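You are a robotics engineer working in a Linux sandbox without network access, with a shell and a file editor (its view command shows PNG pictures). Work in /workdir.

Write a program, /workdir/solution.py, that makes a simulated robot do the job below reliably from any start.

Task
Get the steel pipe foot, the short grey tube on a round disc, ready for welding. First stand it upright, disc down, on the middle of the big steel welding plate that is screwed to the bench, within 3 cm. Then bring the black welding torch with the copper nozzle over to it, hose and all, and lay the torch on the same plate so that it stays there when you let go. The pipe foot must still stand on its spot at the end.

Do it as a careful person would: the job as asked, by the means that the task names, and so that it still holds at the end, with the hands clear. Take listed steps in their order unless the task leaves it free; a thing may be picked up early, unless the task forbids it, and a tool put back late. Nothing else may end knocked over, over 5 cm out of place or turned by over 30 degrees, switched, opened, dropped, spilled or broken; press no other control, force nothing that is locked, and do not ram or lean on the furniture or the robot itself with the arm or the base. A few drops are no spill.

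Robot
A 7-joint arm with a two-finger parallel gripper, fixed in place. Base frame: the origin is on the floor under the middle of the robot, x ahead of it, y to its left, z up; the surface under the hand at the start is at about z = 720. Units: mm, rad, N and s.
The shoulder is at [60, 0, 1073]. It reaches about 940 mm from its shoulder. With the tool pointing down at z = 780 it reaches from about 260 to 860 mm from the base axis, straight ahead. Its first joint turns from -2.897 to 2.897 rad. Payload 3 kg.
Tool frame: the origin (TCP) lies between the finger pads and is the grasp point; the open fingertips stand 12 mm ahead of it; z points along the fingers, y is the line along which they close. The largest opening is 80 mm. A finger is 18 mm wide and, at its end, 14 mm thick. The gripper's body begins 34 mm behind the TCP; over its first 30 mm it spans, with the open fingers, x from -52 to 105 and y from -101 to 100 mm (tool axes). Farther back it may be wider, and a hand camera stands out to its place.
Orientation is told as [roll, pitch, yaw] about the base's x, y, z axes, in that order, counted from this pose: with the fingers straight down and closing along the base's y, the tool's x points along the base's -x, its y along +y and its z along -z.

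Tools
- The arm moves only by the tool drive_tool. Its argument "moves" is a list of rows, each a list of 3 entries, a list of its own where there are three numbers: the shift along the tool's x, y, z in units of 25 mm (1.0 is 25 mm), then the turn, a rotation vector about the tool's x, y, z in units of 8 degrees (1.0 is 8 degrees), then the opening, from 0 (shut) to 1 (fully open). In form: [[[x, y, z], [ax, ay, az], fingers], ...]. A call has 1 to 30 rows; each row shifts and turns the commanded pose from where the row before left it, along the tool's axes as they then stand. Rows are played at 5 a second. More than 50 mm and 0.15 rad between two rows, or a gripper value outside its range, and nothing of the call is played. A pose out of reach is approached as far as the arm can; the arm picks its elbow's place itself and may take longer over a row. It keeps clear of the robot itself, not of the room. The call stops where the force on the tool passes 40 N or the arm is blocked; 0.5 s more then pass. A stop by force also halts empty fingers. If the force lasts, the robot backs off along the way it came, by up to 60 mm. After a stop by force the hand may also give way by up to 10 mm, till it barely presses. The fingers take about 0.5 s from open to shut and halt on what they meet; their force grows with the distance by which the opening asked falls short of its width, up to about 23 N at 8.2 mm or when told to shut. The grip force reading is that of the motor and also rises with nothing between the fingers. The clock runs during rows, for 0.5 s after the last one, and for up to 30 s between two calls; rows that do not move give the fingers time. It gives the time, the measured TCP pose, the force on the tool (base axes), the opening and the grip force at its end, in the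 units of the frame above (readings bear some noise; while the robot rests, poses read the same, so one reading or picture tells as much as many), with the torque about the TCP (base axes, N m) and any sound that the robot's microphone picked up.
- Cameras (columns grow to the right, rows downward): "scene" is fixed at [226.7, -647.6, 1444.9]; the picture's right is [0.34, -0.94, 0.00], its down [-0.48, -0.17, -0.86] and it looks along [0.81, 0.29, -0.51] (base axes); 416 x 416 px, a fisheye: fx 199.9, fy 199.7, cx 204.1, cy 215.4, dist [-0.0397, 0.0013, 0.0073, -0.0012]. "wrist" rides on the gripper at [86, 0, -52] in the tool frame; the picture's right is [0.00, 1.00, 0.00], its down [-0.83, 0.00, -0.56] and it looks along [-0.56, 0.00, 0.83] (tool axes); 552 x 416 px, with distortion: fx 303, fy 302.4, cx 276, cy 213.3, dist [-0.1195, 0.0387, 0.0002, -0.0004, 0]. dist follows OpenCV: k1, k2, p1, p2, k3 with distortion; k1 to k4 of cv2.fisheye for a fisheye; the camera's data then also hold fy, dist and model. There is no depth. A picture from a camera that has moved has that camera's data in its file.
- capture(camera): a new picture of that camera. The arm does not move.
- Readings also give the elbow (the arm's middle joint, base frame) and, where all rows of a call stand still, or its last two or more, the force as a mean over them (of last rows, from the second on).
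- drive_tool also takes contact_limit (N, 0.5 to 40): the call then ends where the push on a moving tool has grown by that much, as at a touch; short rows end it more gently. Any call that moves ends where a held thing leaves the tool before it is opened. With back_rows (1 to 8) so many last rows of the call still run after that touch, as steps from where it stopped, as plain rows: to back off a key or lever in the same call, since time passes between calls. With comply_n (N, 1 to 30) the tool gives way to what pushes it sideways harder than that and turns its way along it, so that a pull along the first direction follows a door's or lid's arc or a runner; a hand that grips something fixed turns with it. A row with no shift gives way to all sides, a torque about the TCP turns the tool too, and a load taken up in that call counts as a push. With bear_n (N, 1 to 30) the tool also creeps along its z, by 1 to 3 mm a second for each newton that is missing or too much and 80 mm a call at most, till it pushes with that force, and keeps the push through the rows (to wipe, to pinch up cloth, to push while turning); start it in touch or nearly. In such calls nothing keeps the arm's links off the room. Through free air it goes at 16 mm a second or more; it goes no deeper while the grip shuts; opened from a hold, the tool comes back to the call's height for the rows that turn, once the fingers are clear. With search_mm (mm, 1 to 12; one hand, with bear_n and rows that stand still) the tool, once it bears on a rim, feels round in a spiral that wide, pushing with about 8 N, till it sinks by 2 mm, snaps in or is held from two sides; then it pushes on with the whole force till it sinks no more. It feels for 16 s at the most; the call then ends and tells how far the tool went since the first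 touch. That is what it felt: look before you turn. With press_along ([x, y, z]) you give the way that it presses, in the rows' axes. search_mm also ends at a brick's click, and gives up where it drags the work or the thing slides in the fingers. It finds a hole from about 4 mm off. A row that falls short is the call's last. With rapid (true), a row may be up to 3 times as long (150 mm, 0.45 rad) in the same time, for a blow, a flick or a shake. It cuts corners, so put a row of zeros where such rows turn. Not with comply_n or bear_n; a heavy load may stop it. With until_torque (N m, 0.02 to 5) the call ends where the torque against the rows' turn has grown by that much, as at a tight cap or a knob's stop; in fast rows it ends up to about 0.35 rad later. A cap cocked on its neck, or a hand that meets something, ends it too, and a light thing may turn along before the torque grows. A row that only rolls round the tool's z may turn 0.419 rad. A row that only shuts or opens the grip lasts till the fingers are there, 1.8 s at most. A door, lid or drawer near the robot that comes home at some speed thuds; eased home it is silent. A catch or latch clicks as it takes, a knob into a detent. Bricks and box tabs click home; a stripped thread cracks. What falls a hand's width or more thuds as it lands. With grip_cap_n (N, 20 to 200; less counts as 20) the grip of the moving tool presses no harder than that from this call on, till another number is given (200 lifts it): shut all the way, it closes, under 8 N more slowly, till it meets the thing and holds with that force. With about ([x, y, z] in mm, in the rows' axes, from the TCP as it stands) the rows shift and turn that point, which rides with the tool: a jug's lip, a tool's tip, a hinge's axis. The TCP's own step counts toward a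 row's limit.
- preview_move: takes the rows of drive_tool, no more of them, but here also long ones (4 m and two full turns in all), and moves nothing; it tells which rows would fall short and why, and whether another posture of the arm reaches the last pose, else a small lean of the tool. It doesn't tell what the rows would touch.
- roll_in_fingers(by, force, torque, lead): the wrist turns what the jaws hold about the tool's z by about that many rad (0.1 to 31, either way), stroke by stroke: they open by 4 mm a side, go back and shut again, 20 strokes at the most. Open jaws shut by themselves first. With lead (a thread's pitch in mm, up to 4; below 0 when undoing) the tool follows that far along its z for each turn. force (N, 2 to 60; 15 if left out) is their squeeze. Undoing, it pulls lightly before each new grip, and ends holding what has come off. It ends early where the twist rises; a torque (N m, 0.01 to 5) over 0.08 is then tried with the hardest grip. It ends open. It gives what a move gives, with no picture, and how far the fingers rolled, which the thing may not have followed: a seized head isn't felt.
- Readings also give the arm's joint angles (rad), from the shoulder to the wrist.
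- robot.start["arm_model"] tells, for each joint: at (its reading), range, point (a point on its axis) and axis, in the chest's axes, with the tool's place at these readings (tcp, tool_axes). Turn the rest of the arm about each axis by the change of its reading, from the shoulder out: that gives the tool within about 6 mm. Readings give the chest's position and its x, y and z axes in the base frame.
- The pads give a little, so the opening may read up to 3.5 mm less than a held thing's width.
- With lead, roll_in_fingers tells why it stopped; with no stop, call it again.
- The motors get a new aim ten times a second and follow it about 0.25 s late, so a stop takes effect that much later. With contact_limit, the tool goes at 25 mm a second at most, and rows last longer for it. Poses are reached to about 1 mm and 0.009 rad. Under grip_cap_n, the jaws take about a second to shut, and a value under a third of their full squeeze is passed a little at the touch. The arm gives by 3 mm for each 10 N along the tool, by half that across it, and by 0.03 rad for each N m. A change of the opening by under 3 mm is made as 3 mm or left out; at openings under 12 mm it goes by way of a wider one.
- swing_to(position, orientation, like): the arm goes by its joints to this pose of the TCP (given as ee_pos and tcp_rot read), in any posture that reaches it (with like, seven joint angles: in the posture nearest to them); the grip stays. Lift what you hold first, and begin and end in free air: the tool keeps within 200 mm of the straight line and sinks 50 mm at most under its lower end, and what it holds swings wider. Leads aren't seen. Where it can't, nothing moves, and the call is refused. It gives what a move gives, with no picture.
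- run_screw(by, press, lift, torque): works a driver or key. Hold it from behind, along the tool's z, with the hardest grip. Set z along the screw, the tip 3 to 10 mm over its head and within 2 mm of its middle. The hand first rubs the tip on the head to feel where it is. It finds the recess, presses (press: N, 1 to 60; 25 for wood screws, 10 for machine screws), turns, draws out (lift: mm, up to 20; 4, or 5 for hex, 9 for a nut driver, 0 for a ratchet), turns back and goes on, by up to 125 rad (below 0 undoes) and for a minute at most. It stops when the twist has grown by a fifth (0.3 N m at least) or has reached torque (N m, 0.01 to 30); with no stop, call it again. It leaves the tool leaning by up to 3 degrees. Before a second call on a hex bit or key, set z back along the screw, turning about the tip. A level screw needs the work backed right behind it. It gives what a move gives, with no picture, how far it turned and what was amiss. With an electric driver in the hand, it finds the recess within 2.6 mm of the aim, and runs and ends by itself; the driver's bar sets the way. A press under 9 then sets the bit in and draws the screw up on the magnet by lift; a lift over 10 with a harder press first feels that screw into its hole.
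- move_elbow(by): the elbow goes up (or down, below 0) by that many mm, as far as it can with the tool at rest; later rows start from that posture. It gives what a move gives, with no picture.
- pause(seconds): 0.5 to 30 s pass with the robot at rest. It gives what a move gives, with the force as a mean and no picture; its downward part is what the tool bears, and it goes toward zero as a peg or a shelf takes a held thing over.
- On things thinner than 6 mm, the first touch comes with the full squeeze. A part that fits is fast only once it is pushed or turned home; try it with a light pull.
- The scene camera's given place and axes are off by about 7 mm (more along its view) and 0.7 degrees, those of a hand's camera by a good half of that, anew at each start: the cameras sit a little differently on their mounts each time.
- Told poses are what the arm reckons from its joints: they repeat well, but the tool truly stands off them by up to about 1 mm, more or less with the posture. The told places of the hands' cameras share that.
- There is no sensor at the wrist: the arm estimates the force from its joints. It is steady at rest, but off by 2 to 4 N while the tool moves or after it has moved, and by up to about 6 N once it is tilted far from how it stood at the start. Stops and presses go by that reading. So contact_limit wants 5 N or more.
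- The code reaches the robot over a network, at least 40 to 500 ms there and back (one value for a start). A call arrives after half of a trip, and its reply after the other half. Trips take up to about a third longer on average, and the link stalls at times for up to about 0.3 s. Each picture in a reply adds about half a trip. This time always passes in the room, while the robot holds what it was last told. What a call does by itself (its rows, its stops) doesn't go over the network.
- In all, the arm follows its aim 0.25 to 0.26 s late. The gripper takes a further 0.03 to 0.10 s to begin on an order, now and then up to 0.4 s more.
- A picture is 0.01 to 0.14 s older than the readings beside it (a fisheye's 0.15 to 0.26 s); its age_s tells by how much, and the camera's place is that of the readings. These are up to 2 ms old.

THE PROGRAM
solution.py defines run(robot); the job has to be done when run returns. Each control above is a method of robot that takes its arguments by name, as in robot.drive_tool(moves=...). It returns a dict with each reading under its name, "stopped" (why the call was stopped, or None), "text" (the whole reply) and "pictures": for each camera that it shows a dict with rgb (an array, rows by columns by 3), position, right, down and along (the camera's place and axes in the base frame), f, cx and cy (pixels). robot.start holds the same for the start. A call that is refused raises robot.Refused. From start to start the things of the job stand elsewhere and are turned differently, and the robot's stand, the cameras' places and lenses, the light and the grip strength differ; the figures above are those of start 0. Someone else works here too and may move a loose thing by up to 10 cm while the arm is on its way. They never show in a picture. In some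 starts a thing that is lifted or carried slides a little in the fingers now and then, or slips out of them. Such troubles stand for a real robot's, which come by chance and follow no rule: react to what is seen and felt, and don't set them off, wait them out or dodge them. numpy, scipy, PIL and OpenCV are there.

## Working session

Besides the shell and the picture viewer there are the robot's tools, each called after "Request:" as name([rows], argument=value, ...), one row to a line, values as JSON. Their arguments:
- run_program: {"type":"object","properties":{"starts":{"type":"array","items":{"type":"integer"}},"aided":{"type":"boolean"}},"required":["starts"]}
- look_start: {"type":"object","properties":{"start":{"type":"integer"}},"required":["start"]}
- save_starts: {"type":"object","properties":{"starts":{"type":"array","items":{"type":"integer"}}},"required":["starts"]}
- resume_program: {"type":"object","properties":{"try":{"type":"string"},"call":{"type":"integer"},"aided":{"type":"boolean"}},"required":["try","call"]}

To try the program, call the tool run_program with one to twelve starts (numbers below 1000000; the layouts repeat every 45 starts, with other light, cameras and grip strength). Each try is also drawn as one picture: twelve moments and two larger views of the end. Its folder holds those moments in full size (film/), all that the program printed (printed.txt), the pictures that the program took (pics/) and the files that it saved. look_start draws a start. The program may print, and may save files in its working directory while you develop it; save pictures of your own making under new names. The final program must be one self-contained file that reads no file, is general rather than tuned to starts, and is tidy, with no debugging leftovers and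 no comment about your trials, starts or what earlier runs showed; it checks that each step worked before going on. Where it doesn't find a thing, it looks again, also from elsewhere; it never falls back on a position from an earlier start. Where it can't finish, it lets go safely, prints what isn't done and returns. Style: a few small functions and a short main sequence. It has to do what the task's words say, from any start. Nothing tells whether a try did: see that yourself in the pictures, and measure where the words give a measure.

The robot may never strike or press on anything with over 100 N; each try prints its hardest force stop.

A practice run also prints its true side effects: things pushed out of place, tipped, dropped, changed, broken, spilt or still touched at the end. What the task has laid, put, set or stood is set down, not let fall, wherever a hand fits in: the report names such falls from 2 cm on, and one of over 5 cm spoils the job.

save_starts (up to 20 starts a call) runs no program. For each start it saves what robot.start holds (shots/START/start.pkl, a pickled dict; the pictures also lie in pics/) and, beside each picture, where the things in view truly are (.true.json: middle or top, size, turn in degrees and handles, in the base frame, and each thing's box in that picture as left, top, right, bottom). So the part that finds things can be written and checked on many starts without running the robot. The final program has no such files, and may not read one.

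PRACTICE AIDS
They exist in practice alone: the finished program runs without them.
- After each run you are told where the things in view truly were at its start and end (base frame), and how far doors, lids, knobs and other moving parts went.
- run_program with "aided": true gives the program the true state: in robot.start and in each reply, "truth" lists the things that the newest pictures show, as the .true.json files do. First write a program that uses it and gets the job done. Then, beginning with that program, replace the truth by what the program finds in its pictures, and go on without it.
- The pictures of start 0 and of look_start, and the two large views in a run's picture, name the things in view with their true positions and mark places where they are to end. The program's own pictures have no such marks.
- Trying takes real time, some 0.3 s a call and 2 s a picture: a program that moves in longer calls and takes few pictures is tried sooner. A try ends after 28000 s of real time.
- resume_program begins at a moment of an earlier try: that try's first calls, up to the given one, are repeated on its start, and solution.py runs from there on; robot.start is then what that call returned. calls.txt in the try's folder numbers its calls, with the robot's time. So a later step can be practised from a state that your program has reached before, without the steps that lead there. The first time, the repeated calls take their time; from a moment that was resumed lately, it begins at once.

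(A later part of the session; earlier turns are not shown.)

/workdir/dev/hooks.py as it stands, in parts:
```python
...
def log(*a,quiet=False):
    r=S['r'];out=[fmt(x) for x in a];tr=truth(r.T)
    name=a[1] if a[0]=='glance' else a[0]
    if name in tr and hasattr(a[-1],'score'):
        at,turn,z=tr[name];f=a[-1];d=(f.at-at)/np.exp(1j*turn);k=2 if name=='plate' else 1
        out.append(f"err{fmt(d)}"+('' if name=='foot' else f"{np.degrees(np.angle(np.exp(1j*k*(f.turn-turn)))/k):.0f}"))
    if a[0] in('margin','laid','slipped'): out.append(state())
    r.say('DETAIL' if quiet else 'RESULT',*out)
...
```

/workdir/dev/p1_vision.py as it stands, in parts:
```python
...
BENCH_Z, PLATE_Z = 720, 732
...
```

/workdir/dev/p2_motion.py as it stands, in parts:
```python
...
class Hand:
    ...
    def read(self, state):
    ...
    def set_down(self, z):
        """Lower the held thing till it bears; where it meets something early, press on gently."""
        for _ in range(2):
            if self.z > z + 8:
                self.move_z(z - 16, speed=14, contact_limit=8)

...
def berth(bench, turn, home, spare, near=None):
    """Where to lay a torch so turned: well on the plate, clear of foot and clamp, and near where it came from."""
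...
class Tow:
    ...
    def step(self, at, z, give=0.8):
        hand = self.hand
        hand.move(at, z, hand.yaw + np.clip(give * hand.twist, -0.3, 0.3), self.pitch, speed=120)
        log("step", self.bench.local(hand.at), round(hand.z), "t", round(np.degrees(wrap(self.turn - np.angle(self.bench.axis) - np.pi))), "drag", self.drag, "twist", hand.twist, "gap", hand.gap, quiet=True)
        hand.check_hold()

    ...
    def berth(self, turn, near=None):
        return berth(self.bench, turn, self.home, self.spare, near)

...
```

```bash
cd /workdir/dev; ls; cat p1_vision.py
```

```text
__pycache__
aided1.py
aided2.py
berths.py
bias.py
build
cam.py
cfg.json
common.py
ends.py
exp.py
feas.py
hooks.py
lg
lib.py
mont.py
o.py
o0.png
o1.png
o2.png
p1_vision.py
p2_motion.py
p3_dev.py
qs
reach.py
res
rolltest.py
s0.png
s1.png
sc.py
se.py
spy.py
stats.py
steps
summ.py
t.png
t1.png
t2.png
tv.py
v2.py
variant.py
view.py
w0.png
w1.png
"""Stand the pipe foot on the middle of the welding plate, then lay the torch beside it.

Places in the horizontal plane are complex numbers (x + iy, mm); angles are in rad.
"""
from collections import namedtuple
from contextlib import suppress

import cv2
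import numpy as np
from scipy.spatial.transform import Rotation

BENCH_Z, PLATE_Z = 720, 732
PLATE_HALF = 200 + 150j
SHOULDER = 60
TRAVEL_Z = 980
ATTEMPTS = 12

Find = namedtuple("Find", "score at turn roll", defaults=[0.0])


def unit(angle):
    return np.exp(1j * angle)


def wrap(angle, middle=0.0):
    return (angle - middle + np.pi) % (2 * np.pi) - np.pi + middle


def bearing(at):
    return np.angle(at - SHOULDER)


def best(finds):
    return max(finds, key=lambda find: find.score)


# ---------------------------------------------------------------- seeing

def lines(*ends, count=10):
    return np.concatenate([np.linspace(a, b, count) for a, b in ends])


def rings(*radii):
    return np.outer(radii, unit(np.arange(20) * np.pi / 10)).ravel()


def plate_outlines(*offsets):
    corners = [PLATE_HALF + d + 1j * d for d in offsets]
    return lines(*[(s * c, k * c.conjugate()) for c in corners for s in (1, -1) for k in (1, -1)], count=7)


# A model lists (colour cue, height above the support, weight, points seen from above).
PLATE = [("grey", 12, 1, plate_outlines(-3, -12, -50)), ("beige", 6, 1, plate_outlines(4, 14))]
CLAMP = [("red", 46, 1, rings(4, 9)), ("red", 46, -1, rings(22))]
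FOOT = [("grey", 4, 0.7, rings(15, 24, 31)), ("beige", 2, 0.7, rings(38, 46)),
        ("shade", 55, 1, rings(5, 11)), ("shade", 55, -1, rings(15.5, 20))]
FOOT_AFAR = [(cue, height, weight * (0.4 if cue == "shade" else 2), points) for cue, height, weight, points in FOOT]
# The torch's origin is its grip, behind the trigger; x points to the neck, y to the trigger's side.
TORCH = [("teal", 30, 1, lines((29 - 2j, 72 - 2j), (29 + 2j, 72 + 2j))),
         ("teal", 30, -1, lines((-25, 19), (25 - 14j, 75 - 14j), (83, 125), count=6)),
         ("red", 17, 0.7, lines((34 + 21j, 81 + 21j))),
         ("copper", 18, 0.7, lines((195 + 38j, 225 + 68j))),
         ("dark", 24, 0.7, lines((-31 - 13j, 89 - 13j), (-31 + 13j, 25 + 13j), (-75, -40))),
         ("dark", 20, -0.7, lines((-31 - 22j, 89 - 22j), (-65 + 22j, 25 + 22j), (-75 - 20j, -43 - 20j)))]


def rolled(model, roll):
    """The torch's model as it looks once the hose has rolled it about its handle, nozzle up."""
    for cue, height, weight, points in model:
        section = (points.imag + 1j * (height - 15)) * unit(0 if cue == "dark" else roll)
        yield cue, 15 + section.imag.mean(), weight, points.real + 1j * section.real


def bench_colour(pictures):
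    """The bench top is the largest bright surface in view; it sets the white balance."""
    pixels = np.concatenate([p["rgb"][:280].reshape(-1, 3) for p in pictures]).astype(float)
    light = pixels.sum(1)
    low, high = np.percentile(light, [75, 93])
    return np.median(pixels[(light >= low) & (light <= high)], axis=0)


def add_cues(picture, white):
    """Rate every pixel for each colour cue; the pixels of the open fingers count for nothing."""
    rgb = cv2.GaussianBlur(picture["rgb"].astype(np.float32), (0, 0), 0.8)
    r, g, b = np.moveaxis(np.log(rgb / white + 0.04), -1, 0)
    shade = -(r + g + b) / 3

    def ramp(value, low, high):
        return np.clip((value - low) / (high - low), 0, 1)

    grey = ramp(b - r, 0.03, 0.11)
    cues = dict(shade=shade, dark=ramp(shade, 0.3, 1.1), grey=grey, beige=1 - grey,
                teal=ramp(np.minimum(g, b) - r, 0.12, 0.3), red=ramp(r - g, 0.25, 0.55),
                copper=ramp(r - b, 0.2, 0.45))
    rows, columns = np.indices(shade.shape)
    clear = (rows < 285) | (abs(columns - picture["cx"]) < 95)
    return {**picture, **{name: (cue * clear).astype(np.float32) for name, cue in cues.items()}}


def top_view(picture, cue, places, z):
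    """The cue as it is seen at these places of the horizontal plane at height z."""
    points = np.stack([places.real, places.imag, np.full(places.shape, z)], -1) - picture["position"]
    x, y, depth = (points @ np.array(picture[axis]) for axis in ("right", "down", "along"))
    x, y = x / np.maximum(depth, 1), y / np.maximum(depth, 1)
    r2 = x * x + y * y
    bend = 1 + picture["dist"][0] * r2 + picture["dist"][1] * r2 * r2
    u = np.where((depth > 1) & (r2 < 2), picture["cx"] + picture["f"] * x * bend, -9)
    v = np.clip(picture["cy"] + picture["fy"] * y * bend, -9, 9999)
    return cv2.remap(picture[cue], u.astype(np.float32), v.astype(np.float32), cv2.INTER_LINEAR)


def match(picture, model, level, near, span, step, turns, roll):
    """The model's best place within span of near, and its best turn."""
    model = list(rolled(model, roll))
    half = int(span / step)
    rim = int(max(abs(points).max() for *_, points in model) / step) + 1
    axis = step * np.arange(-half - rim, half + rim + 1)
    places = near + axis[:, None] + 1j * axis
    views = [top_view(picture, cue, places, level + height) * (weight / len(points))
             for cue, height, weight, points in model]
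    finds = []
    for turn in turns:
        score = np.zeros((2 * half + 1,) * 2, np.float32)
        for view, (*_, points) in zip(views, model):
            for cell in np.round(points * unit(turn) / step) + rim + 1j * rim:
                score += view[int(cell.real):, int(cell.imag):][:len(score), :len(score)]
        i, j = np.unravel_index(score.argmax(), score.shape)
        finds.append(Find(float(score[i, j]), places[i + rim, j + rim], turn, roll))
    return best(finds)


def find(picture, model, level, near, span):
    """Search coarsely through all turns, then finely round the best."""
    is_round = model is not PLATE and model is not TORCH
    step = 10 if model is PLATE else 4 if span > 200 else 2.5
    rolls = np.radians([0, 55, 30, 85, -20] if model is TORCH else [0])
    turns = [0] if is_round else np.radians(range(0, 360, 5))
    coarse = best(match(picture, model, level, near, span, step, turns, roll) for roll in rolls[:2])
    turns = [0] if is_round else coarse.turn + np.radians(np.arange(-7, 8))
    return best(match(picture, model, level, coarse.at, 4 * step, 1, turns, roll) for roll in rolls)
```

```bash
cd /workdir/dev; cat p2_motion.py; cat p3_dev.py; cat build
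```

```text
# ---------------------------------------------------------------- moving

class Missed(Exception):
    """The thing is not in the fingers, or has left them."""


class Blocked(Missed):
    """The hand met something on its way down."""


def tool_axes(yaw, pitch, roll=0.0):
    return Rotation.from_euler("xyz", [roll, pitch, yaw]) * Rotation.from_euler("y", np.pi)


def wrist_yaw(yaw, at):
    """The same yaw, counted so that it lies within the wrist's range at that place."""
    return wrap(yaw, bearing(at) + np.pi / 4)


class Hand:
    def __init__(self, robot):
        self.robot, self.opening, self.idle_loads = robot, 1.0, []
        self.read(robot.start)

    def read(self, state):
        x, y, self.z = state["ee_pos"]
        self.roll, self.pitch, yaw = state["tcp_rot"]
        self.at = x + 1j * y
        self.yaw = wrist_yaw(yaw, self.at)
        self.gap, self.stopped = state["finger_gap"], state.get("stopped")
        self.elbow_aside = abs(state["joint angles"][2]) > 0.7
        load = np.array([*state["ft_force"], state["torque"][2]])
        if self.opening == 1 and self.z > 830 and not self.stopped:
            self.idle_loads.append(load)
        fx, fy, fz, self.twist = load - np.median(self.idle_loads or [0], axis=0)
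        self.pull, self.burden = fx + 1j * fy, -fz

    def move(self, at, z, yaw, pitch=0.0, roll=0.0, speed=200, **options):
        """Go straight to a pose; False if the move was stopped on the way."""
        start = np.array([self.at.real, self.at.imag, self.z, self.yaw, self.pitch, self.roll])
        change = np.array([at.real, at.imag, z, yaw, pitch, roll]) - start
        count = int(max(np.linalg.norm(change[:3]) * 5 / speed, abs(change[3:]).sum() / 0.12)) + 1
        axes = [tool_axes(*(start + change * k / count)[3:]) for k in range(count + 1)]
        rows = [[(a.inv().apply(change[:3]) / count / 25).tolist(),
                 ((a.inv() * b).as_rotvec(degrees=True) / 8).tolist(), self.opening]
                for a, b in zip(axes, axes[1:])]
        for first in range(0, count, 30):
            self.read(self.robot.drive_tool(moves=rows[first:first + 30], **options))
            if self.stopped:
                return False
        return True

    def move_z(self, z, **options):
        return self.move(self.at, z, self.yaw, self.pitch, self.roll, **options)

    def travel(self, at, z, yaw, pitch):
        """Cross the bench high up, by the joints, so that the arm arrives with its elbow on top."""
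        if self.z < TRAVEL_Z - 10:
            self.move_z(TRAVEL_Z)
        posture = [float(bearing(at)), 0.4, 0, 1.8, 0, 0.9, float(bearing(at) - yaw)]
        try:
            self.read(self.robot.swing_to(position=[at.real, at.imag, z], orientation=[0, pitch, wrap(yaw)], like=posture))
        except self.robot.Refused as e:
            log("laid", "refused", str(e)[:150])
            self.move(at, z, yaw, pitch)

    def set_fingers(self, *openings):
        self.opening = openings[-1]
        self.read(self.robot.drive_tool(moves=[[[0, 0, 0], [0, 0, 0], opening] for opening in openings]))

    def check_hold(self):
        if self.gap < 10:
            raise Missed

    def grip(self, at, z, *angles):
        self.move(at, z, *angles, speed=14, contact_limit=12)
        if self.z > z + 14:
            raise Blocked
        self.set_fingers(0.0)

    def set_down(self, z):
        """Lower the held thing till it bears; where it meets something early, press on gently."""
        for _ in range(2):
            if self.z > z + 8:
                self.move_z(z - 16, speed=14, contact_limit=8)

    def let_go(self):
        """Open slowly, so that the thing settles between the fingers, and rise clear of it."""
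        held = min(self.gap / 80 + 0.04, 1) if self.gap > 10 else 1
        self.set_fingers(*np.repeat(np.linspace(held, 1, 13 if held < 1 else 1), 2).tolist())
        self.move_z(max(self.z, 880), speed=120)
        if self.burden > 3.5:
            self.shed_hose()

    def shed_hose(self):
        """The hose hangs on the gripper's body: dip one side, or else the other, and draw it out from under."""
        at, across = self.at, 1j * unit(self.yaw)
        first = np.copysign(1, (self.pull / across).real)
        for side in (first, -first):
            log("laid", "shed", self.burden, side)
            self.move(at + 120 * side * across, 850, self.yaw, 0, 0.7 * side, contact_limit=12)
            if self.burden < 3:
                break
        self.move_z(TRAVEL_Z)

    def hover(self, target, distance, tilt, yaw):
        """Bring the camera to this distance from a place on the bench, tilted from the vertical."""
        pitch = np.radians(26) - tilt
        lens = tool_axes(yaw, pitch).apply([86, 0, -52])
        at = target - distance * np.sin(tilt) * unit(yaw) - complex(*lens[:2])
        z = BENCH_Z + distance * np.cos(tilt) - lens[2]
        yaw = wrist_yaw(yaw, at)
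        if abs(at - self.at) > 150 or abs(yaw - self.yaw) > 0.8 or self.elbow_aside:
            self.travel(at, max(z, TRAVEL_Z), yaw, pitch)
        if abs(at - self.at) + abs(z - self.z) + 100 * abs(yaw - self.yaw) + 100 * abs(pitch - self.pitch) > 8:
            self.move(at, z, yaw, pitch)


# ---------------------------------------------------------------- finding the things

class Bench:
    """What is known of the bench. Its own frame has the plate's middle as origin and y away from the robot."""

    def __init__(self, hand):
        self.hand, self.white, self.middle, self.axis = hand, None, None, 1
        self.overview, self.latest, self.swung = [], None, False

    def local(self, at):
        return (at - self.middle) / self.axis

    def world(self, place):
        return self.middle + place * self.axis

    def inset(self, at):
        """How far a place lies inside the plate's edges."""
        place = self.local(at)
        return np.minimum(PLATE_HALF.real - abs(place.real), PLATE_HALF.imag - abs(place.imag))

    def near_machines(self, at):
        """Whether a place lies at the back of the bench, beside the plate, where the machines stand."""
        return self.local(at).imag > -110 and self.inset(at) < -30

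    def level(self, at):
        return PLATE_Z if self.inset(at) > 0 else BENCH_Z

    def picture(self):
        raw = self.hand.robot.capture(camera="wrist")["pictures"]["wrist"]
        return raw if self.white is None else add_cues(raw, self.white)

    def survey(self, bearings=(50, 10, -30), radius=570):
        """Take overlapping pictures of everything within reach."""
        shots = []
        for angle in np.radians(bearings):
            self.hand.hover(SHOULDER + radius * unit(angle), 600, np.radians(25), angle)
            shots.append((self.picture(), SHOULDER + radius * unit(angle)))
        if self.white is None:
            self.white = bench_colour([picture for picture, _ in shots])
        self.overview = [(add_cues(picture, self.white), middle) for picture, middle in shots]

    def candidates(self, model, fresh):
        """Likely places of a thing, best first, from one survey after another."""
        for bearings, radius in (((50, 10, -30), 570), ((-30, 15, 60), 430), ((70, 30, -10, -50), 680)):
            if fresh or not self.overview:
                self.survey(bearings, radius)
            finds = [find(picture, model, BENCH_Z, middle, 420) for picture, middle in self.overview]
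            finds = [f for f in finds if 200 < abs(f.at - SHOULDER) < 920]
            yield from sorted(finds, key=lambda f: -f.score)[:2]
            fresh = True

    def find_plate(self):
        for guess in self.candidates(PLATE, False):
            self.hand.hover(guess.at, 450, np.radians(22), bearing(guess.at))
            picture = self.picture()
            plate = find(picture, PLATE, BENCH_Z, guess.at, 120)
            log("plate", plate)
            if plate.score > 1.5:
                self.middle, self.axis = plate.at, unit(plate.turn)
                if self.local(SHOULDER).imag > 0:
                    self.axis = -self.axis
                clamp = find(picture, CLAMP, PLATE_Z, plate.at, 190)
                self.clamp = clamp.at if clamp.score > 0.4 else 0
                log("clamp", clamp, self.local(clamp.at))
                return True
        return False

    def glance(self, model, near, span=130):
        """Find the foot or the torch near a place from where the camera is now."""
        picture = self.latest = self.picture()
        seen = find(picture, model, self.level(near), near, span)
        if self.level(seen.at) != self.level(near):
            seen = find(picture, model, self.level(seen.at), seen.at, 30)
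        log("glance", "torch" if model is TORCH else "foot", seen)
        return seen if seen.score > 1.55 else None

    def inspect(self, model, guess):
        """Look closely, following the thing until it lies where the camera is aimed."""
        for _ in range(3):
            if model is TORCH:
                target = guess.at + 60 * unit(guess.turn) - 50 * unit(bearing(guess.at))
                self.hand.hover(target, 330, np.radians(8), torch_yaw(guess))
            else:
                self.hand.hover(guess.at, 260, np.radians(26), bearing(guess.at))
            seen = self.glance(model, guess.at, 190)
            if seen is None or (abs(seen.at - guess.at) < 40 and abs(wrap(seen.turn - guess.turn)) < 0.6):
                return seen
            guess = seen
        return seen

    def locate(self, model, guess):
        """Look where the thing is thought to be; failing that, search the whole bench."""
        seen = guess and self.inspect(model, guess)
        if not seen:
            for hint in self.candidates(FOOT_AFAR if model is FOOT else model, fresh=guess is not None):
                seen = self.inspect(model, hint)
                if seen:
                    break
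        return seen


def pick(hand, bench, model, seen, grip_pose):
    """Close in on a thing, make sure that it is still there, and grip it."""
    at, z, *angles = grip_pose
    x, y, down = tool_axes(*angles).apply([0, 0, 1])
    slant = (x + 1j * y) / down
    hand.move(at + 150 * slant, z + 150, *angles)
    if not hand.move(at + 55 * slant, z + 55, *angles, contact_limit=14):
        raise Blocked
    again = bench.glance(model, seen.at, 40)
    if not again or abs(again.at - seen.at) > 16 or abs(wrap(again.turn - seen.turn)) > 0.2:
        raise Missed
    hand.grip(at, z, *angles)
    if not 25 < hand.gap < 48:
        raise Missed


# ---------------------------------------------------------------- the pipe foot

def stand_foot(hand, bench, guess):
    """Carry the foot to the plate's middle. The hand leans outward, for reach."""
    spot, lean = bench.world(-6 - 6j), np.radians(-18)
    for _ in range(ATTEMPTS):
        foot = bench.locate(FOOT, guess)
        if not foot:
            return None
        if abs(foot.at - spot) < 14:
            bench.foot = foot.at
            return foot
        guess = foot
        with suppress(Missed):
            pick(hand, bench, FOOT, foot, (foot.at, bench.level(foot.at) + 31, bearing(foot.at), lean))
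            if hand.move_z(800, speed=100):
                hand.move(spot, 800, bearing(spot), lean, speed=120)
            guess = foot._replace(at=hand.at)
            hand.check_hold()
            hand.set_down(PLATE_Z + 31)
        hand.let_go()
    return None


# ---------------------------------------------------------------- the torch

# Discs (place, radius) in the torch's frame: its outline with the first stretch of hose, and the open hand.
TORCH_DISCS = ([(x, 23) for x in range(-15, 90, 20)] + [(45 + 17j, 9), (80 + 17j, 9), (110, 10), (135, 7)]
               + [(162 + k * (1 + 1j), 11) for k in range(0, 80, 18)] + [(-45, 12), (-70, 6), (-95, -4), (-125, -16)])
HAND_DISCS = [(47j, 12), (-47j, 12)] + [(1j * y, 8) for y in range(-75, 76, 25)]
CARRY_Z, SWING_Z = 830, 1000
TAUT = 13


def torch_yaw(torch):
    """Of the two ways round that the hand can grip the torch, the one that leaves the wrist most room."""
    middle = bearing(torch.at) + np.pi / 4
    return middle + wrap(2 * (torch.turn - middle)) / 2


def torch_grip(bench, torch):
    """The grip pose: leaning outward for reach, and away from the machines behind the torch."""
    yaw = torch_yaw(torch)
    lean = np.radians(8) * unit(bearing(torch.at) - yaw)
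    z = bench.level(torch.at) + 17
    if not bench.near_machines(torch.at):
        return torch.at, z, yaw, -lean.real, 0.0
    side = np.clip(2 * (bench.axis / unit(yaw)).real, -1, 1)
    return torch.at - 14j * side * unit(yaw), z + 6 * abs(side), yaw, -lean.real, side * np.radians(12)


def cramped(bench, torch):
    """Whether the last picture shows a machine where the hand's body would come down beside the handle."""
    patch = np.arange(-30, 31, 10)[:, None] + 1j * np.arange(40, 81, 5)
    sides = [torch.at + side * patch * unit(torch.turn) for side in (1, -1)]
    cover = max(np.mean(top_view(bench.latest, "grey", side, BENCH_Z) * (bench.inset(side) < -10)) for side in sides)
    log("cover", cover)
    return cover > 0.33 and bench.near_machines(torch.at)


def torch_margin(bench, at, turn, *rolls):
    """How well the torch lies on the plate: the room that its middle and its handle have to spare."""
    places = [bench.local(at + place * unit(turn)) for place in (27, *(82 + 30j * np.cos(rolls)))]
    return np.min([[150 - abs(place.real), 130 - abs(place.imag)] for place in places], axis=(0, 1))


def berth(bench, turn, home, spare, near=None):
    """Where to lay a torch so turned: well on the plate, clear of foot and clamp, and near where it came from."""
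    side = np.sign(bench.local(home).real)
    at = bench.world(side * np.arange(0, 181, 3)[:, None] + 1j * np.arange(-135, 0, 3)).ravel()
    if near is not None:
        at = at[np.argsort(abs(at - near))[:200]]
    clearance = np.min([abs(at + place * unit(turn) - obstacle) - radius - 29
                        for place, radius in TORCH_DISCS + HAND_DISCS for obstacle in (bench.foot, bench.clamp)], axis=0)
    overhang = np.minimum(bench.inset(at + (237 + 72j) * unit(turn)), 0)
    margin = torch_margin(bench, at, turn, 0, 1.2)
    merit = (0.6 * np.minimum(clearance, 24) + 2 * np.minimum(clearance, 7) + np.minimum(margin, spare) + 2 * np.minimum(margin, 10)
             + np.minimum(bench.inset(at), 25) + 0.2 * overhang - 0.2 * abs(at - home) - 3 * np.maximum(abs(at - SHOULDER) - 795, 0))
    log("berth", round(np.degrees(wrap(turn - np.angle(bench.axis) - np.pi))), bench.local(at[merit.argmax()]), "clear", clearance[merit.argmax()], "margin", margin[merit.argmax()], quiet=True)
    return at[merit.argmax()]


class Tow:
    """Carries the gripped torch and lets it turn the way its hose wants it."""

    def __init__(self, hand, bench, torch, home):
        self.hand, self.bench, self.home = hand, bench, home
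        self.offset = hand.yaw - torch.turn
        self.pitch, self.spare = hand.pitch, 20
        self.side = np.sign(bench.local(home).real)

    @property
    def turn(self):
        return self.hand.yaw - self.offset

    @property
    def drag(self):
        """How hard the hose pulls the torch back along the bench."""
        return (self.hand.pull / self.bench.axis).real * self.side

    def step(self, at, z, give=0.8):
        hand = self.hand
        hand.move(at, z, hand.yaw + np.clip(give * hand.twist, -0.3, 0.3), self.pitch, speed=120)
        log("step", self.bench.local(hand.at), round(hand.z), "t", round(np.degrees(wrap(self.turn - np.angle(self.bench.axis) - np.pi))), "drag", self.drag, "twist", hand.twist, "gap", hand.gap, quiet=True)
        hand.check_hold()

    @property
    def held_back(self):
        """Whether the hose trails behind the torch and pulls on it."""
        trailing = (unit(self.turn) / self.bench.axis).real * self.side < -0.2
        return self.drag > (3.5 if trailing else 10)

    def go(self, aim, z, wary=False):
        """Go in short steps to aim(turn); if wary, end with False once the hose holds back."""
        for _ in range(20):
            way, rise = aim(self.turn) - self.hand.at, z - self.hand.z
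            against = -(self.hand.pull * unit(-np.angle(way))).real
            if against > TAUT and abs(way) > 10:
                return False
            share = min(1, (60 if against < 8 else 25) / max(np.hypot(abs(way), rise), 1))
            self.step(self.hand.at + way * share, self.hand.z + rise * share)
            if self.hand.stopped or wary and self.held_back:
                return False
            if share == 1:
                break
        return True

    def lane(self, x, y=-130):
        """An aim x from the plate's middle towards the torch's home, with torch and hose in front of all else."""
        def aim(turn):
            depth = max((place * unit(turn) / self.bench.axis).imag for place in (237 + 72j, 162, -220))
            return self.bench.world(x * self.side + 1j * min(y, -depth - 30))
        return aim

    def berth(self, turn, near=None):
        return berth(self.bench, turn, self.home, self.spare, near)

    def settle(self):
        """Sink onto the berth. Giving way less and less averages out the errors of the twist readings."""
        for give in (0.8, 0.7, 0.5):
            self.step(self.hand.at, CARRY_Z - 10 * give, give)
            self.go(self.berth, CARRY_Z)
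        turn, give = self.turn, 0.3
        while abs(self.berth(turn) - 120 * unit(turn) - self.bench.clamp) < 58:  # the hose would land on the clamp
            turn, give = turn - 0.09 * self.side, 0
        self.hand.move(self.berth(turn), CARRY_Z - 10, turn + self.offset, self.pitch, speed=120)
        for z in (800, 775, 760):
            self.step(self.berth(self.turn, self.hand.at), z, give)
        self.hand.set_down(PLATE_Z + 17)

    def bring(self, slid):
        """Bring the torch over its berth, with slack in the hose if it holds back."""
        self.hand.move_z(790, speed=60)
        self.hand.check_hold()
        x = self.bench.local(self.hand.at).real * self.side
        easy = not slid
        if x > 260:
            self.go(self.lane(x - 20), 790)
            easy = easy and self.go(self.lane(230), CARRY_Z, True)
        easy = easy and self.go(self.berth, CARRY_Z, True)
        log("easy", easy, self.drag, self.bench.local(self.hand.at))
        if easy:
            return
        if x > 260 or not self.bench.swung:
            here = self.hand.at
            self.go(lambda turn: here, SWING_Z)
            self.go(self.lane(200, -400), SWING_Z)
            self.go(self.lane(-100, -400), SWING_Z)
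            self.bench.swung = True
        else:
            self.go(self.lane(100, -160), CARRY_Z)
        self.go(self.lane(-170, -400), 780)
        log("drawn", self.drag)
        self.spare = 13
        self.go(self.lane(40, -180), CARRY_Z - 10)
        self.go(self.berth, CARRY_Z)


def pull_out(hand, bench, torch, by_nozzle):
    """Draw a torch whose handle can't be reached towards the bench's front, by its nozzle or its tail."""
    place, bend = (203 + 42j, np.pi / 4) if by_nozzle else (-95, 0)
    hold = Find(0, torch.at + place * unit(torch.turn), torch.turn + bend)
    yaw = torch_yaw(hold)
    lean = np.radians(np.interp(abs(hold.at - SHOULDER), [740, 820], [0, 14])) * unit(bearing(hold.at) - yaw)
    angles = yaw, -lean.real, lean.imag
    hand.move(hold.at, TRAVEL_Z, *angles)
    hand.move(hold.at, 880, *angles)
    hand.grip(hold.at, bench.level(hold.at) + 19, *angles)
    hand.move(hold.at - 120j * bench.axis, hand.z, *angles, contact_limit=15)
    log("laid", "pulled", bench.local(hand.at), hand.gap)


def lay_torch(hand, bench):
    guess = home = laid = None
    tries, pulls, blocked = 0, 0, False
    for _ in range(ATTEMPTS):
        guess = torch = bench.locate(TORCH, guess)
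        if not torch:
            return False
        margin = torch_margin(bench, torch.at, torch.turn, torch.roll)
        log("margin", margin)
        if margin > (2 if tries < 3 else -25):
            hand.robot.pause(seconds=3)
            later = bench.glance(TORCH, torch.at)
            if later and abs(later.at - torch.at) < 4:
                return True
            continue
        home = home or torch.at
        slid = laid is not None and abs(torch.at - laid) > 15
        try:
            if cramped(bench, torch) or blocked:
                blocked, pulls = False, pulls + 1
                pull_out(hand, bench, torch, pulls % 2)
            else:
                pick(hand, bench, TORCH, torch, torch_grip(bench, torch))
                tow = Tow(hand, bench, torch, home)
                try:
                    tow.bring(slid)
                    tow.settle()
                finally:
                    guess = Find(0, hand.at, tow.turn)
                tries, laid = tries + 1, hand.at
                log("laid", bench.local(hand.at), hand.z, "t", round(np.degrees(wrap(tow.turn - np.angle(bench.axis) - np.pi))), tow.drag, hand.twist, hand.gap)
        except Missed as trouble:
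            blocked = isinstance(trouble, Blocked) and bench.near_machines(torch.at)
            log("slipped", type(trouble).__name__, bench.local(hand.at), hand.z)
        hand.let_go()
    return False


def run(robot):
    hand = Hand(robot)
    bench = Bench(hand)
    if not bench.find_plate():
        print("Not done: the welding plate was not found; foot and torch are untouched.")
        return
    foot = stand_foot(hand, bench, None)
    if not foot:
        print("Not done: the pipe foot is not on the plate's middle, and the torch was not brought.")
    elif not lay_torch(hand, bench):
        print("Not done: the torch does not lie on the plate.")
    elif not stand_foot(hand, bench, foot):
        print("Not done: the pipe foot has left the plate's middle.")
    hand.move_z(max(hand.z, TRAVEL_Z))


# ---- dev hooks
import sys; sys.path.insert(0,'/workdir/dev')
from hooks import log, wrap_run
run = wrap_run(run, globals())
#!/bin/bash
cd /workdir/dev; cat p1_vision.py p2_motion.py p3_dev.py > ../solution.py; python3 -c "import ast;ast.parse(open('/workdir/solution.py').read())"
```

```bash
cd /workdir/dev; cat hooks.py; cat variant.py; cat res; cat steps; cat lg; cat qs; cat ends.py; cat se.py; ls ..; ls ../tries 2>/dev/null | tail -20
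```

```text
import numpy as np, json
from spy import Spy
S={}
def truth(T):
    o={}
    if 'welding plate' in T: P=T['welding plate'];e=np.exp(1j*np.radians(P['yaw']));o['plate']=(complex(*P['top'][:2])+e*(10+10j),np.angle(e),720)
    if 'steel pipe foot' in T: f=T['steel pipe foot'];o['foot']=(complex(*f['centre'][:2]),0,f['centre'][2]-27)
    if 'welding torch' in T: t=T['welding torch'];e=np.exp(1j*np.radians(t['yaw']));o['torch']=(complex(*t['handles'][0][:2])+27*e,np.angle(-e),t['handles'][0][2]-15)
    return o
def fmt(x):
    if isinstance(x,(complex,np.complexfloating)): return f"({x.real:.0f},{x.imag:.0f})"
    if isinstance(x,(float,np.floating)): return f"{x:.2f}" if abs(x)<1 else f"{x:.1f}" if abs(x)<50 else f"{x:.0f}"
    if hasattr(x,'score'): return f"s{x.score:.2f}"
    return str(x)
def state():
    T=S['r'].T;tr=truth(T)
    if len(tr)<3: return ''
    O,b,_=tr['plate'];L=lambda p:(p-O)/np.exp(1j*b);at,turn,z=tr['torch'];t=T['welding torch']
    return f"[grip {fmt(L(at))} z{z:.0f} t{(t['yaw']-np.degrees(b)+180)%360-180:.0f} tilt{t['tilt']} centre {fmt(L(complex(*t['centre'][:2])))} foot {fmt(L(tr['foot'][0]))} tilt{T['steel pipe foot']['tilt']}]"
def log(*a,quiet=False):
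    r=S['r'];out=[fmt(x) for x in a];tr=truth(r.T)
    name=a[1] if a[0]=='glance' else a[0]
    if name in tr and hasattr(a[-1],'score'):
        at,turn,z=tr[name];f=a[-1];d=(f.at-at)/np.exp(1j*turn);k=2 if name=='plate' else 1
        out.append(f"err{fmt(d)}"+('' if name=='foot' else f"{np.degrees(np.angle(np.exp(1j*k*(f.turn-turn)))/k):.0f}"))
    if a[0] in('margin','laid','slipped'): out.append(state())
    r.say('DETAIL' if quiet else 'RESULT',*out)
def rag_place(p,O,b):
    import cv2
    X,Y=np.meshgrid(np.arange(560,1120,3.),np.arange(-440,-100,3.));P=O+np.exp(1j*b)*(X+1j*Y)
    from p1_vision import top_view
    rgb=cv2.GaussianBlur(p['rgb'].astype(np.float32),(0,0),1.2);V=np.stack([top_view({**p,'c':rgb[...,k].copy()},'c',P,724) for k in range(3)],-1)+4
    ch=np.log(V[...,2]/V[...,0]);L=V.sum(-1);ok=L>.55*np.percentile(L,70)
    m=(ch>np.median(ch[ok])+.045)&ok
    m=cv2.morphologyEx(m.astype(np.uint8),cv2.MORPH_OPEN,np.ones((4,4)));m=cv2.morphologyEx(m,cv2.MORPH_CLOSE,np.ones((9,9)))
    n,lab,st,c=cv2.connectedComponentsWithStats(m)
    if n<2: return 'none'
    k=1+st[1:,4].argmax();pts=np.stack([X[lab==k],Y[lab==k]],-1).astype(np.float32);c,wh,a=cv2.minAreaRect(pts)
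    return f"({pts[:,0].mean()-862:.0f},{pts[:,1].mean()+302:.0f}) {wh[0]:.0f}x{wh[1]:.0f} a{(a+45)%90-45:.0f}"
def wrap_run(run,G):
    def go(robot):
        import os,types,variant
        S['r']=r=Spy(robot);variant.apply(G,int(os.getcwd().split('start')[-1]));run(r);r.say('RESULT END',state())
        if G.get('RAG',True):
            try:
                h=G['Hand'](types.SimpleNamespace(start=r.pause(seconds=2),drive_tool=r.drive_tool,swing_to=r.swing_to,Refused=r.Refused));O,b,_=truth(r.T)['plate'];at=O+np.exp(1j*b)*(720-200j)
                h.move_z(1050);h.hover(at,750,np.radians(32),G['bearing'](at));r.tag='rag';p=r.capture(camera='wrist')['pictures']['wrist']
                r.say('RESULT rag',rag_place(p,O,b))
            except Exception as e: r.say('RESULT hook',repr(e))
    return go
def apply(G,start): pass
#!/bin/bash
for s in "$@"; do d=$(ls -d /workdir/runs/*_start$s | sort -V | tail -1); echo -n "== $s: "; grep RESULT $d/log.txt | grep -v "${SKIP:-glance\|RESULT plate\|RESULT clamp\|RESULT cover 0.[01]}" | sed 's/RESULT //;s/  */ /g;s/glance //;s/ tilt0//g;s/ z73[23]//' | sed 's/ foot (-\?1\?[0-9],-\?1\?[0-9])//;s/^margin -[0-9][0-9][0-9] \(.*\) centre.*/\1]/;s/^\(margin [0-9.]*\) .*/\1/;s/^\(laid (.*\) \[.*/\1/;s/ [0-9]*x[0-9]* a/ a/' | uniq | head -${N:-20} | tr '\n' ';'; echo -n " el$(grep -o ' el [0-9]*' $d/log.txt | cut -c5- | sort -n | head -1)"; echo; done
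#!/bin/bash
d=$(ls -d /workdir/runs/*_start$1 | sort -V | tail -1); grep "DETAIL step\|RESULT easy\|RESULT laid\|RESULT slipped" $d/log.txt | sed -n "${2:-1},${3:-40}p" | sed 's/DETAIL step //;s/ gap 3[34].*//;s/drag //;s/twist //;s/RESULT //;s/\[.*//' | tr '\n' ';'; echo
#!/bin/bash
d=$(ls -d /workdir/runs/*_start$1 | sort -V | tail -1); sed -n "${2:-1},${3:-\$}p" $d/log.txt | sed 's/drive_tool//;s/, /,/g;s/\.0 / /g;s/stopped in //;s/the force on the tool//;s/changed by as much as was.*|/felt |/'
#!/bin/bash
for s in "$@"; do d=$(ls -d /workdir/runs/*_start$s | sort -V | tail -1); python3 - $d <<'PY'
import sys,re,numpy as np
t=open(sys.argv[1]+'/log.txt').read();Q=np.array([list(map(float,m.split(','))) for m in re.findall(r' q (\S+)',t)])
print(sys.argv[1].split('start')[-1],'q3',Q[:,2].min(),Q[:,2].max(),'q7',Q[:,6].min(),Q[:,6].max(),'short',t.count('SHORT'),end=' | ')
PY
done; echo
from view import *
ims=[];L=[]
for s in sys.argv[1:]:
    S=[x for x in shots(rundir(s)) if x['cam']=='wrist']
    ims+=[S[-3]['file']];L+=[s]
mont(ims,'t.png',4,.62,L)
from view import *
ims=[];L=[]
for s in sys.argv[1:]:
    S=[x for x in shots(rundir(s)) if x['cam']=='wrist'];P=dict([x for x in S if 'welding plate' in x['truth']][-1]['truth']['welding plate']);a=np.radians(P['yaw'])
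    P['top']=np.array(P['top'])+10*np.array([np.cos(a)-np.sin(a),np.sin(a)+np.cos(a),0])
    for x in (S[3],S[-1]): ims.append(ortho(pic(x['file']),P,724,(100,1200),(-500,150),2.6));L.append(s)
mont(ims,'t.png',2 if len(ims)<5 else 4,1 if len(ims)<5 else .8,L)
dev
pics
runs
shots
solution.py
start0
```

```bash
cd /workdir/dev; python3 - <<'E'
s=open('p2_motion.py').read()
old=s[s.index("        turn, give = self.turn, 0.3\n"):s.index("        self.hand.set_down(PLATE_Z + 17)")]
new='''        for z in (800, 775, 760):
            self.step(self.berth(self.turn, self.hand.at), z, 0.3)
'''
s=s.replace(old,new)
open('p2_motion.py','w').write(s)
E
cat > final <<'E'
#!/bin/bash
cd /workdir/dev; cat p1_vision.py p2_motion.py | grep -v '^ *log(' | sed 's/except self.robot.Refused as e:/except self.robot.Refused:/;s/except Missed as trouble:/except Missed as trouble:/' > ../solution.py; python3 -c "import ast;ast.parse(open('/workdir/solution.py').read())"; grep -c 'log(' ../solution.py; wc -l ../solution.py
E
chmod +x final; ./build; cat spy.py; ./qs 32 17 28; ./steps 28 1 60
```

```text
"""Development-only wrapper: logs every call and truth into the run folder."""
import json, os, numpy as np, pickle
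class Spy:
    def __init__(s, robot):
        s._r=robot; s.start=robot.start; s.Refused=robot.Refused; s.T={}; s.n=0; s.log=open('log.txt','w'); s.tag=''; s.k=0
        s.shots=[]; s.last=None; s._note('start',{},robot.start)
    def say(s,*a): print(*a,file=s.log,flush=True)
    def _note(s,name,kw,r):
        for t in r.get('truth') or []: s.T[t['name']]=t
        for c,p in (r.get('pictures') or {}).items():
            s.shots.append(dict(tag=s.tag,cam=c,truth=dict(s.T),seen=[t['name'] for t in r.get('truth') or []],meta={k:v for k,v in p.items() if k!='rgb'},last=getattr(s,'last',None)))
            pickle.dump(s.shots,open('shots.pkl','wb'))
        if 'ee_pos' in r:
            s.last={k:r.get(k) for k in('ee_pos','tcp_rot','finger_gap')}
            t=s.T.get('welding torch',{});f=s.T.get('steel pipe foot',{})
            s.say(f"{r['clock']:.0f}s",s.tag,name,np.round(r['ee_pos']).astype(int).tolist(),np.round(np.degrees(r['tcp_rot'])).astype(int).tolist(),'F',r['ft_force'],'M',r['torque'],'g',r['finger_gap'],'q',','.join(f"{q:.1f}" for q in r['joint angles']),'SHORT'*('out of reach' in r['text']),'el',round(r['elbow'][2]),(r['stopped'] or '')[:70],r.get('heard',''),
                  *(['| T',np.round(t['handles'][0]).astype(int).tolist(),t['yaw'],t['tilt'],'F',np.round(f.get('centre',0)).astype(int).tolist(),f.get('tilt')] if t else []))
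    def __getattr__(s,name):
        f=getattr(s._r,name)
        def g(**kw):
            r=f(**kw); s._note(name,kw,r); return r
        return g
32 q3 -0.2 2.3 q7 -1.6 0.2 short 0 | 17 q3 -0.6 2.0 q7 -2.3 1.8 short 0 | 28 q3 -0.3 0.9 q7 -1.5 2.1 short 0 | 
(359,-129) 789 t 158 1.3 -0.07;(303,-130) 808 t 155 3.0 -0.11;(246,-131) 825 t 149 3.0 -0.28;(229,-142) 830 t 137 -0.07 -0.27;(173,-125) 829 t 124 2.5 -0.21;(130,-81) 830 t 115 4.1 -0.45;(85,-43) 830 t 97 3.3 -0.31;(91,-32) 830 t 84 1.7 -0.01;easy True 1.7 (91,-32);(92,-33) 822 t 83 2.3 0.06;(113,-30) 829 t 85 0.99 0.08;(114,-30) 824 t 89 0.92 0.02;(109,-33) 830 t 90 2.1 -0.06;(108,-33) 825 t 88 4.2 -0.01;(108,-33) 830 t 88 0.92 -0.10;(144,-24) 800 t 57 1.8 0.32;(144,-24) 775 t 57 -0.71 0.42;(144,-24) 759 t 57 0.57 0.35;laid (144,-24) 753 t 57 -0.57 0.38 34.0 ;easy False 0.18 (221,-36);(221,-36) 850 t 106 -0.46 0.04;(220,-37) 909 t 108 -0.46 0.01;(222,-36) 969 t 109 -1.6 0.01;(220,-36) 1000 t 110 0.39 -0.02;(217,-96) 1000 t 109 -0.18 -0.02;(213,-157) 1000 t 108 1.4 0.01;(210,-216) 1000 t 108 1.7 0.12;(207,-277) 1000 t 113 -1.4 0.01;(203,-336) 1001 t 114 0.53 0.12;(200,-396) 1000 t 119 0.81 -0.10;(202,-400) 1000 t 115 1.3 0.07;(142,-400) 1000 t 118 1.2 -0.32;(81,-400) 1000 t 105 2.9 -0.15;(22,-400) 1000 t 97 3.4 -0.46;(-39,-400) 999 t 80 5.5 -0.33;(-99,-400) 1000 t 66 4.7 -0.40;(-101,-400) 1000 t 49 2.7 -0.12;(-119,-400) 943 t 43 1.1 -0.10;(-136,-400) 885 t 39 2.4 0.12;(-154,-399) 828 t 44 3.7 -0.16;(-170,-401) 780 t 37 4.2 -0.10;(-130,-359) 788 t 33 0.95 0.14;(-88,-316) 796 t 38 0.32 0.21;(-47,-273) 803 t 47 -0.67 0.21;(-4,-232) 812 t 56 -0.25 0.26;(40,-213) 819 t 68 1.2 0.20;(69,-160) 822 t 77 -0.88 0.20;(86,-102) 825 t 86 0.18 0.03;(109,-47) 830 t 87 0.39 -0.10;(111,-33) 830 t 83 -0.74 0.07;(112,-33) 823 t 86 1.8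 -0.07;(113,-34) 829 t 83 0.04 0.01;(114,-33) 823 t 84 0.81 -0.07;(114,-30) 830 t 81 -0.67 0.07;(113,-30) 825 t 82 -0.04 0.09;(115,-33) 829 t 86 1.8 -0.00;(150,-27) 800 t 61 -1.4 0.33;(151,-27) 776 t 62 -2.0 0.45;(150,-28) 760 t 61 -0.74 0.29;laid (150,-28) 752 t 61 0.39 0.26 34.0 ;
```

```bash
cd /workdir/dev; ls ../runs | tail -15; ls ../runs/033_start17; ./res 17; python3 ends.py 17 28 34; grep -n "" ../runs/033_start17/calls.txt | sed -n 70,95p | cut -c1-150
```

```text
031_start11
031_start12
031_start17
031_start23
031_start24
031_start26
031_start28
031_start30
031_start31
031_start32
032_start32
033_start17
033_start28
033_start32
033_start34
calls.txt
film
film.png
log.txt
pics
printed.txt
shots.pkl
solution.py
== 17: [grip (288,-133) z722 t157 tilt2];easy False 10.8 (97,-52);drawn 6.3;laid (150,-24) 757 t 61 -0.14 0.21 33.8;margin -9.4 [grip (165,-24) z738 t69 tilt15 centre (165,-105)];easy True 2.1 (136,-27);laid (138,-30) 748 t 74 0.07 0.21 33.8;margin -4.8 [grip (148,-30) z739 t78 tilt13 centre (160,-110)];easy False 4.9 (103,-7);drawn 7.7;laid (147,-26) 745 t 62 0.78 0.27 34.6;margin -0.70 [grip (156,-28) z739 t69 tilt15 centre (155,-109)];END [grip (156,-28) z739 t69 tilt15 centre (155,-109)];hook AttributeError("'types.SimpleNamespace' object has no attribute 'Refused'"); el1191
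70:70 121.5 s drive_tool
71:71 122.8 s drive_tool
72:72 124.2 s drive_tool
73:73 125.7 s drive_tool
74:74 127.1 s drive_tool
75:75 128.5 s drive_tool
76:76 129.9 s drive_tool
77:77 131.1 s drive_tool
78:78 132.5 s drive_tool
79:79 133.9 s drive_tool
80:80 135.2 s drive_tool
81:81 136.4 s drive_tool
82:82 137.4 s drive_tool
83:83 138.6 s drive_tool
84:84 140.0 s drive_tool
85:85 141.2 s drive_tool
86:86 142.2 s drive_tool
87:87 143.2 s drive_tool
88:88 144.8 s drive_tool
89:89 145.7 s drive_tool
90:90 146.9 s drive_tool
91:91 147.9 s drive_tool
92:92 149.6 s drive_tool
93:93 155.6 s drive_tool
94:94 157.6 s drive_tool
95:95 159.2 s drive_tool
```

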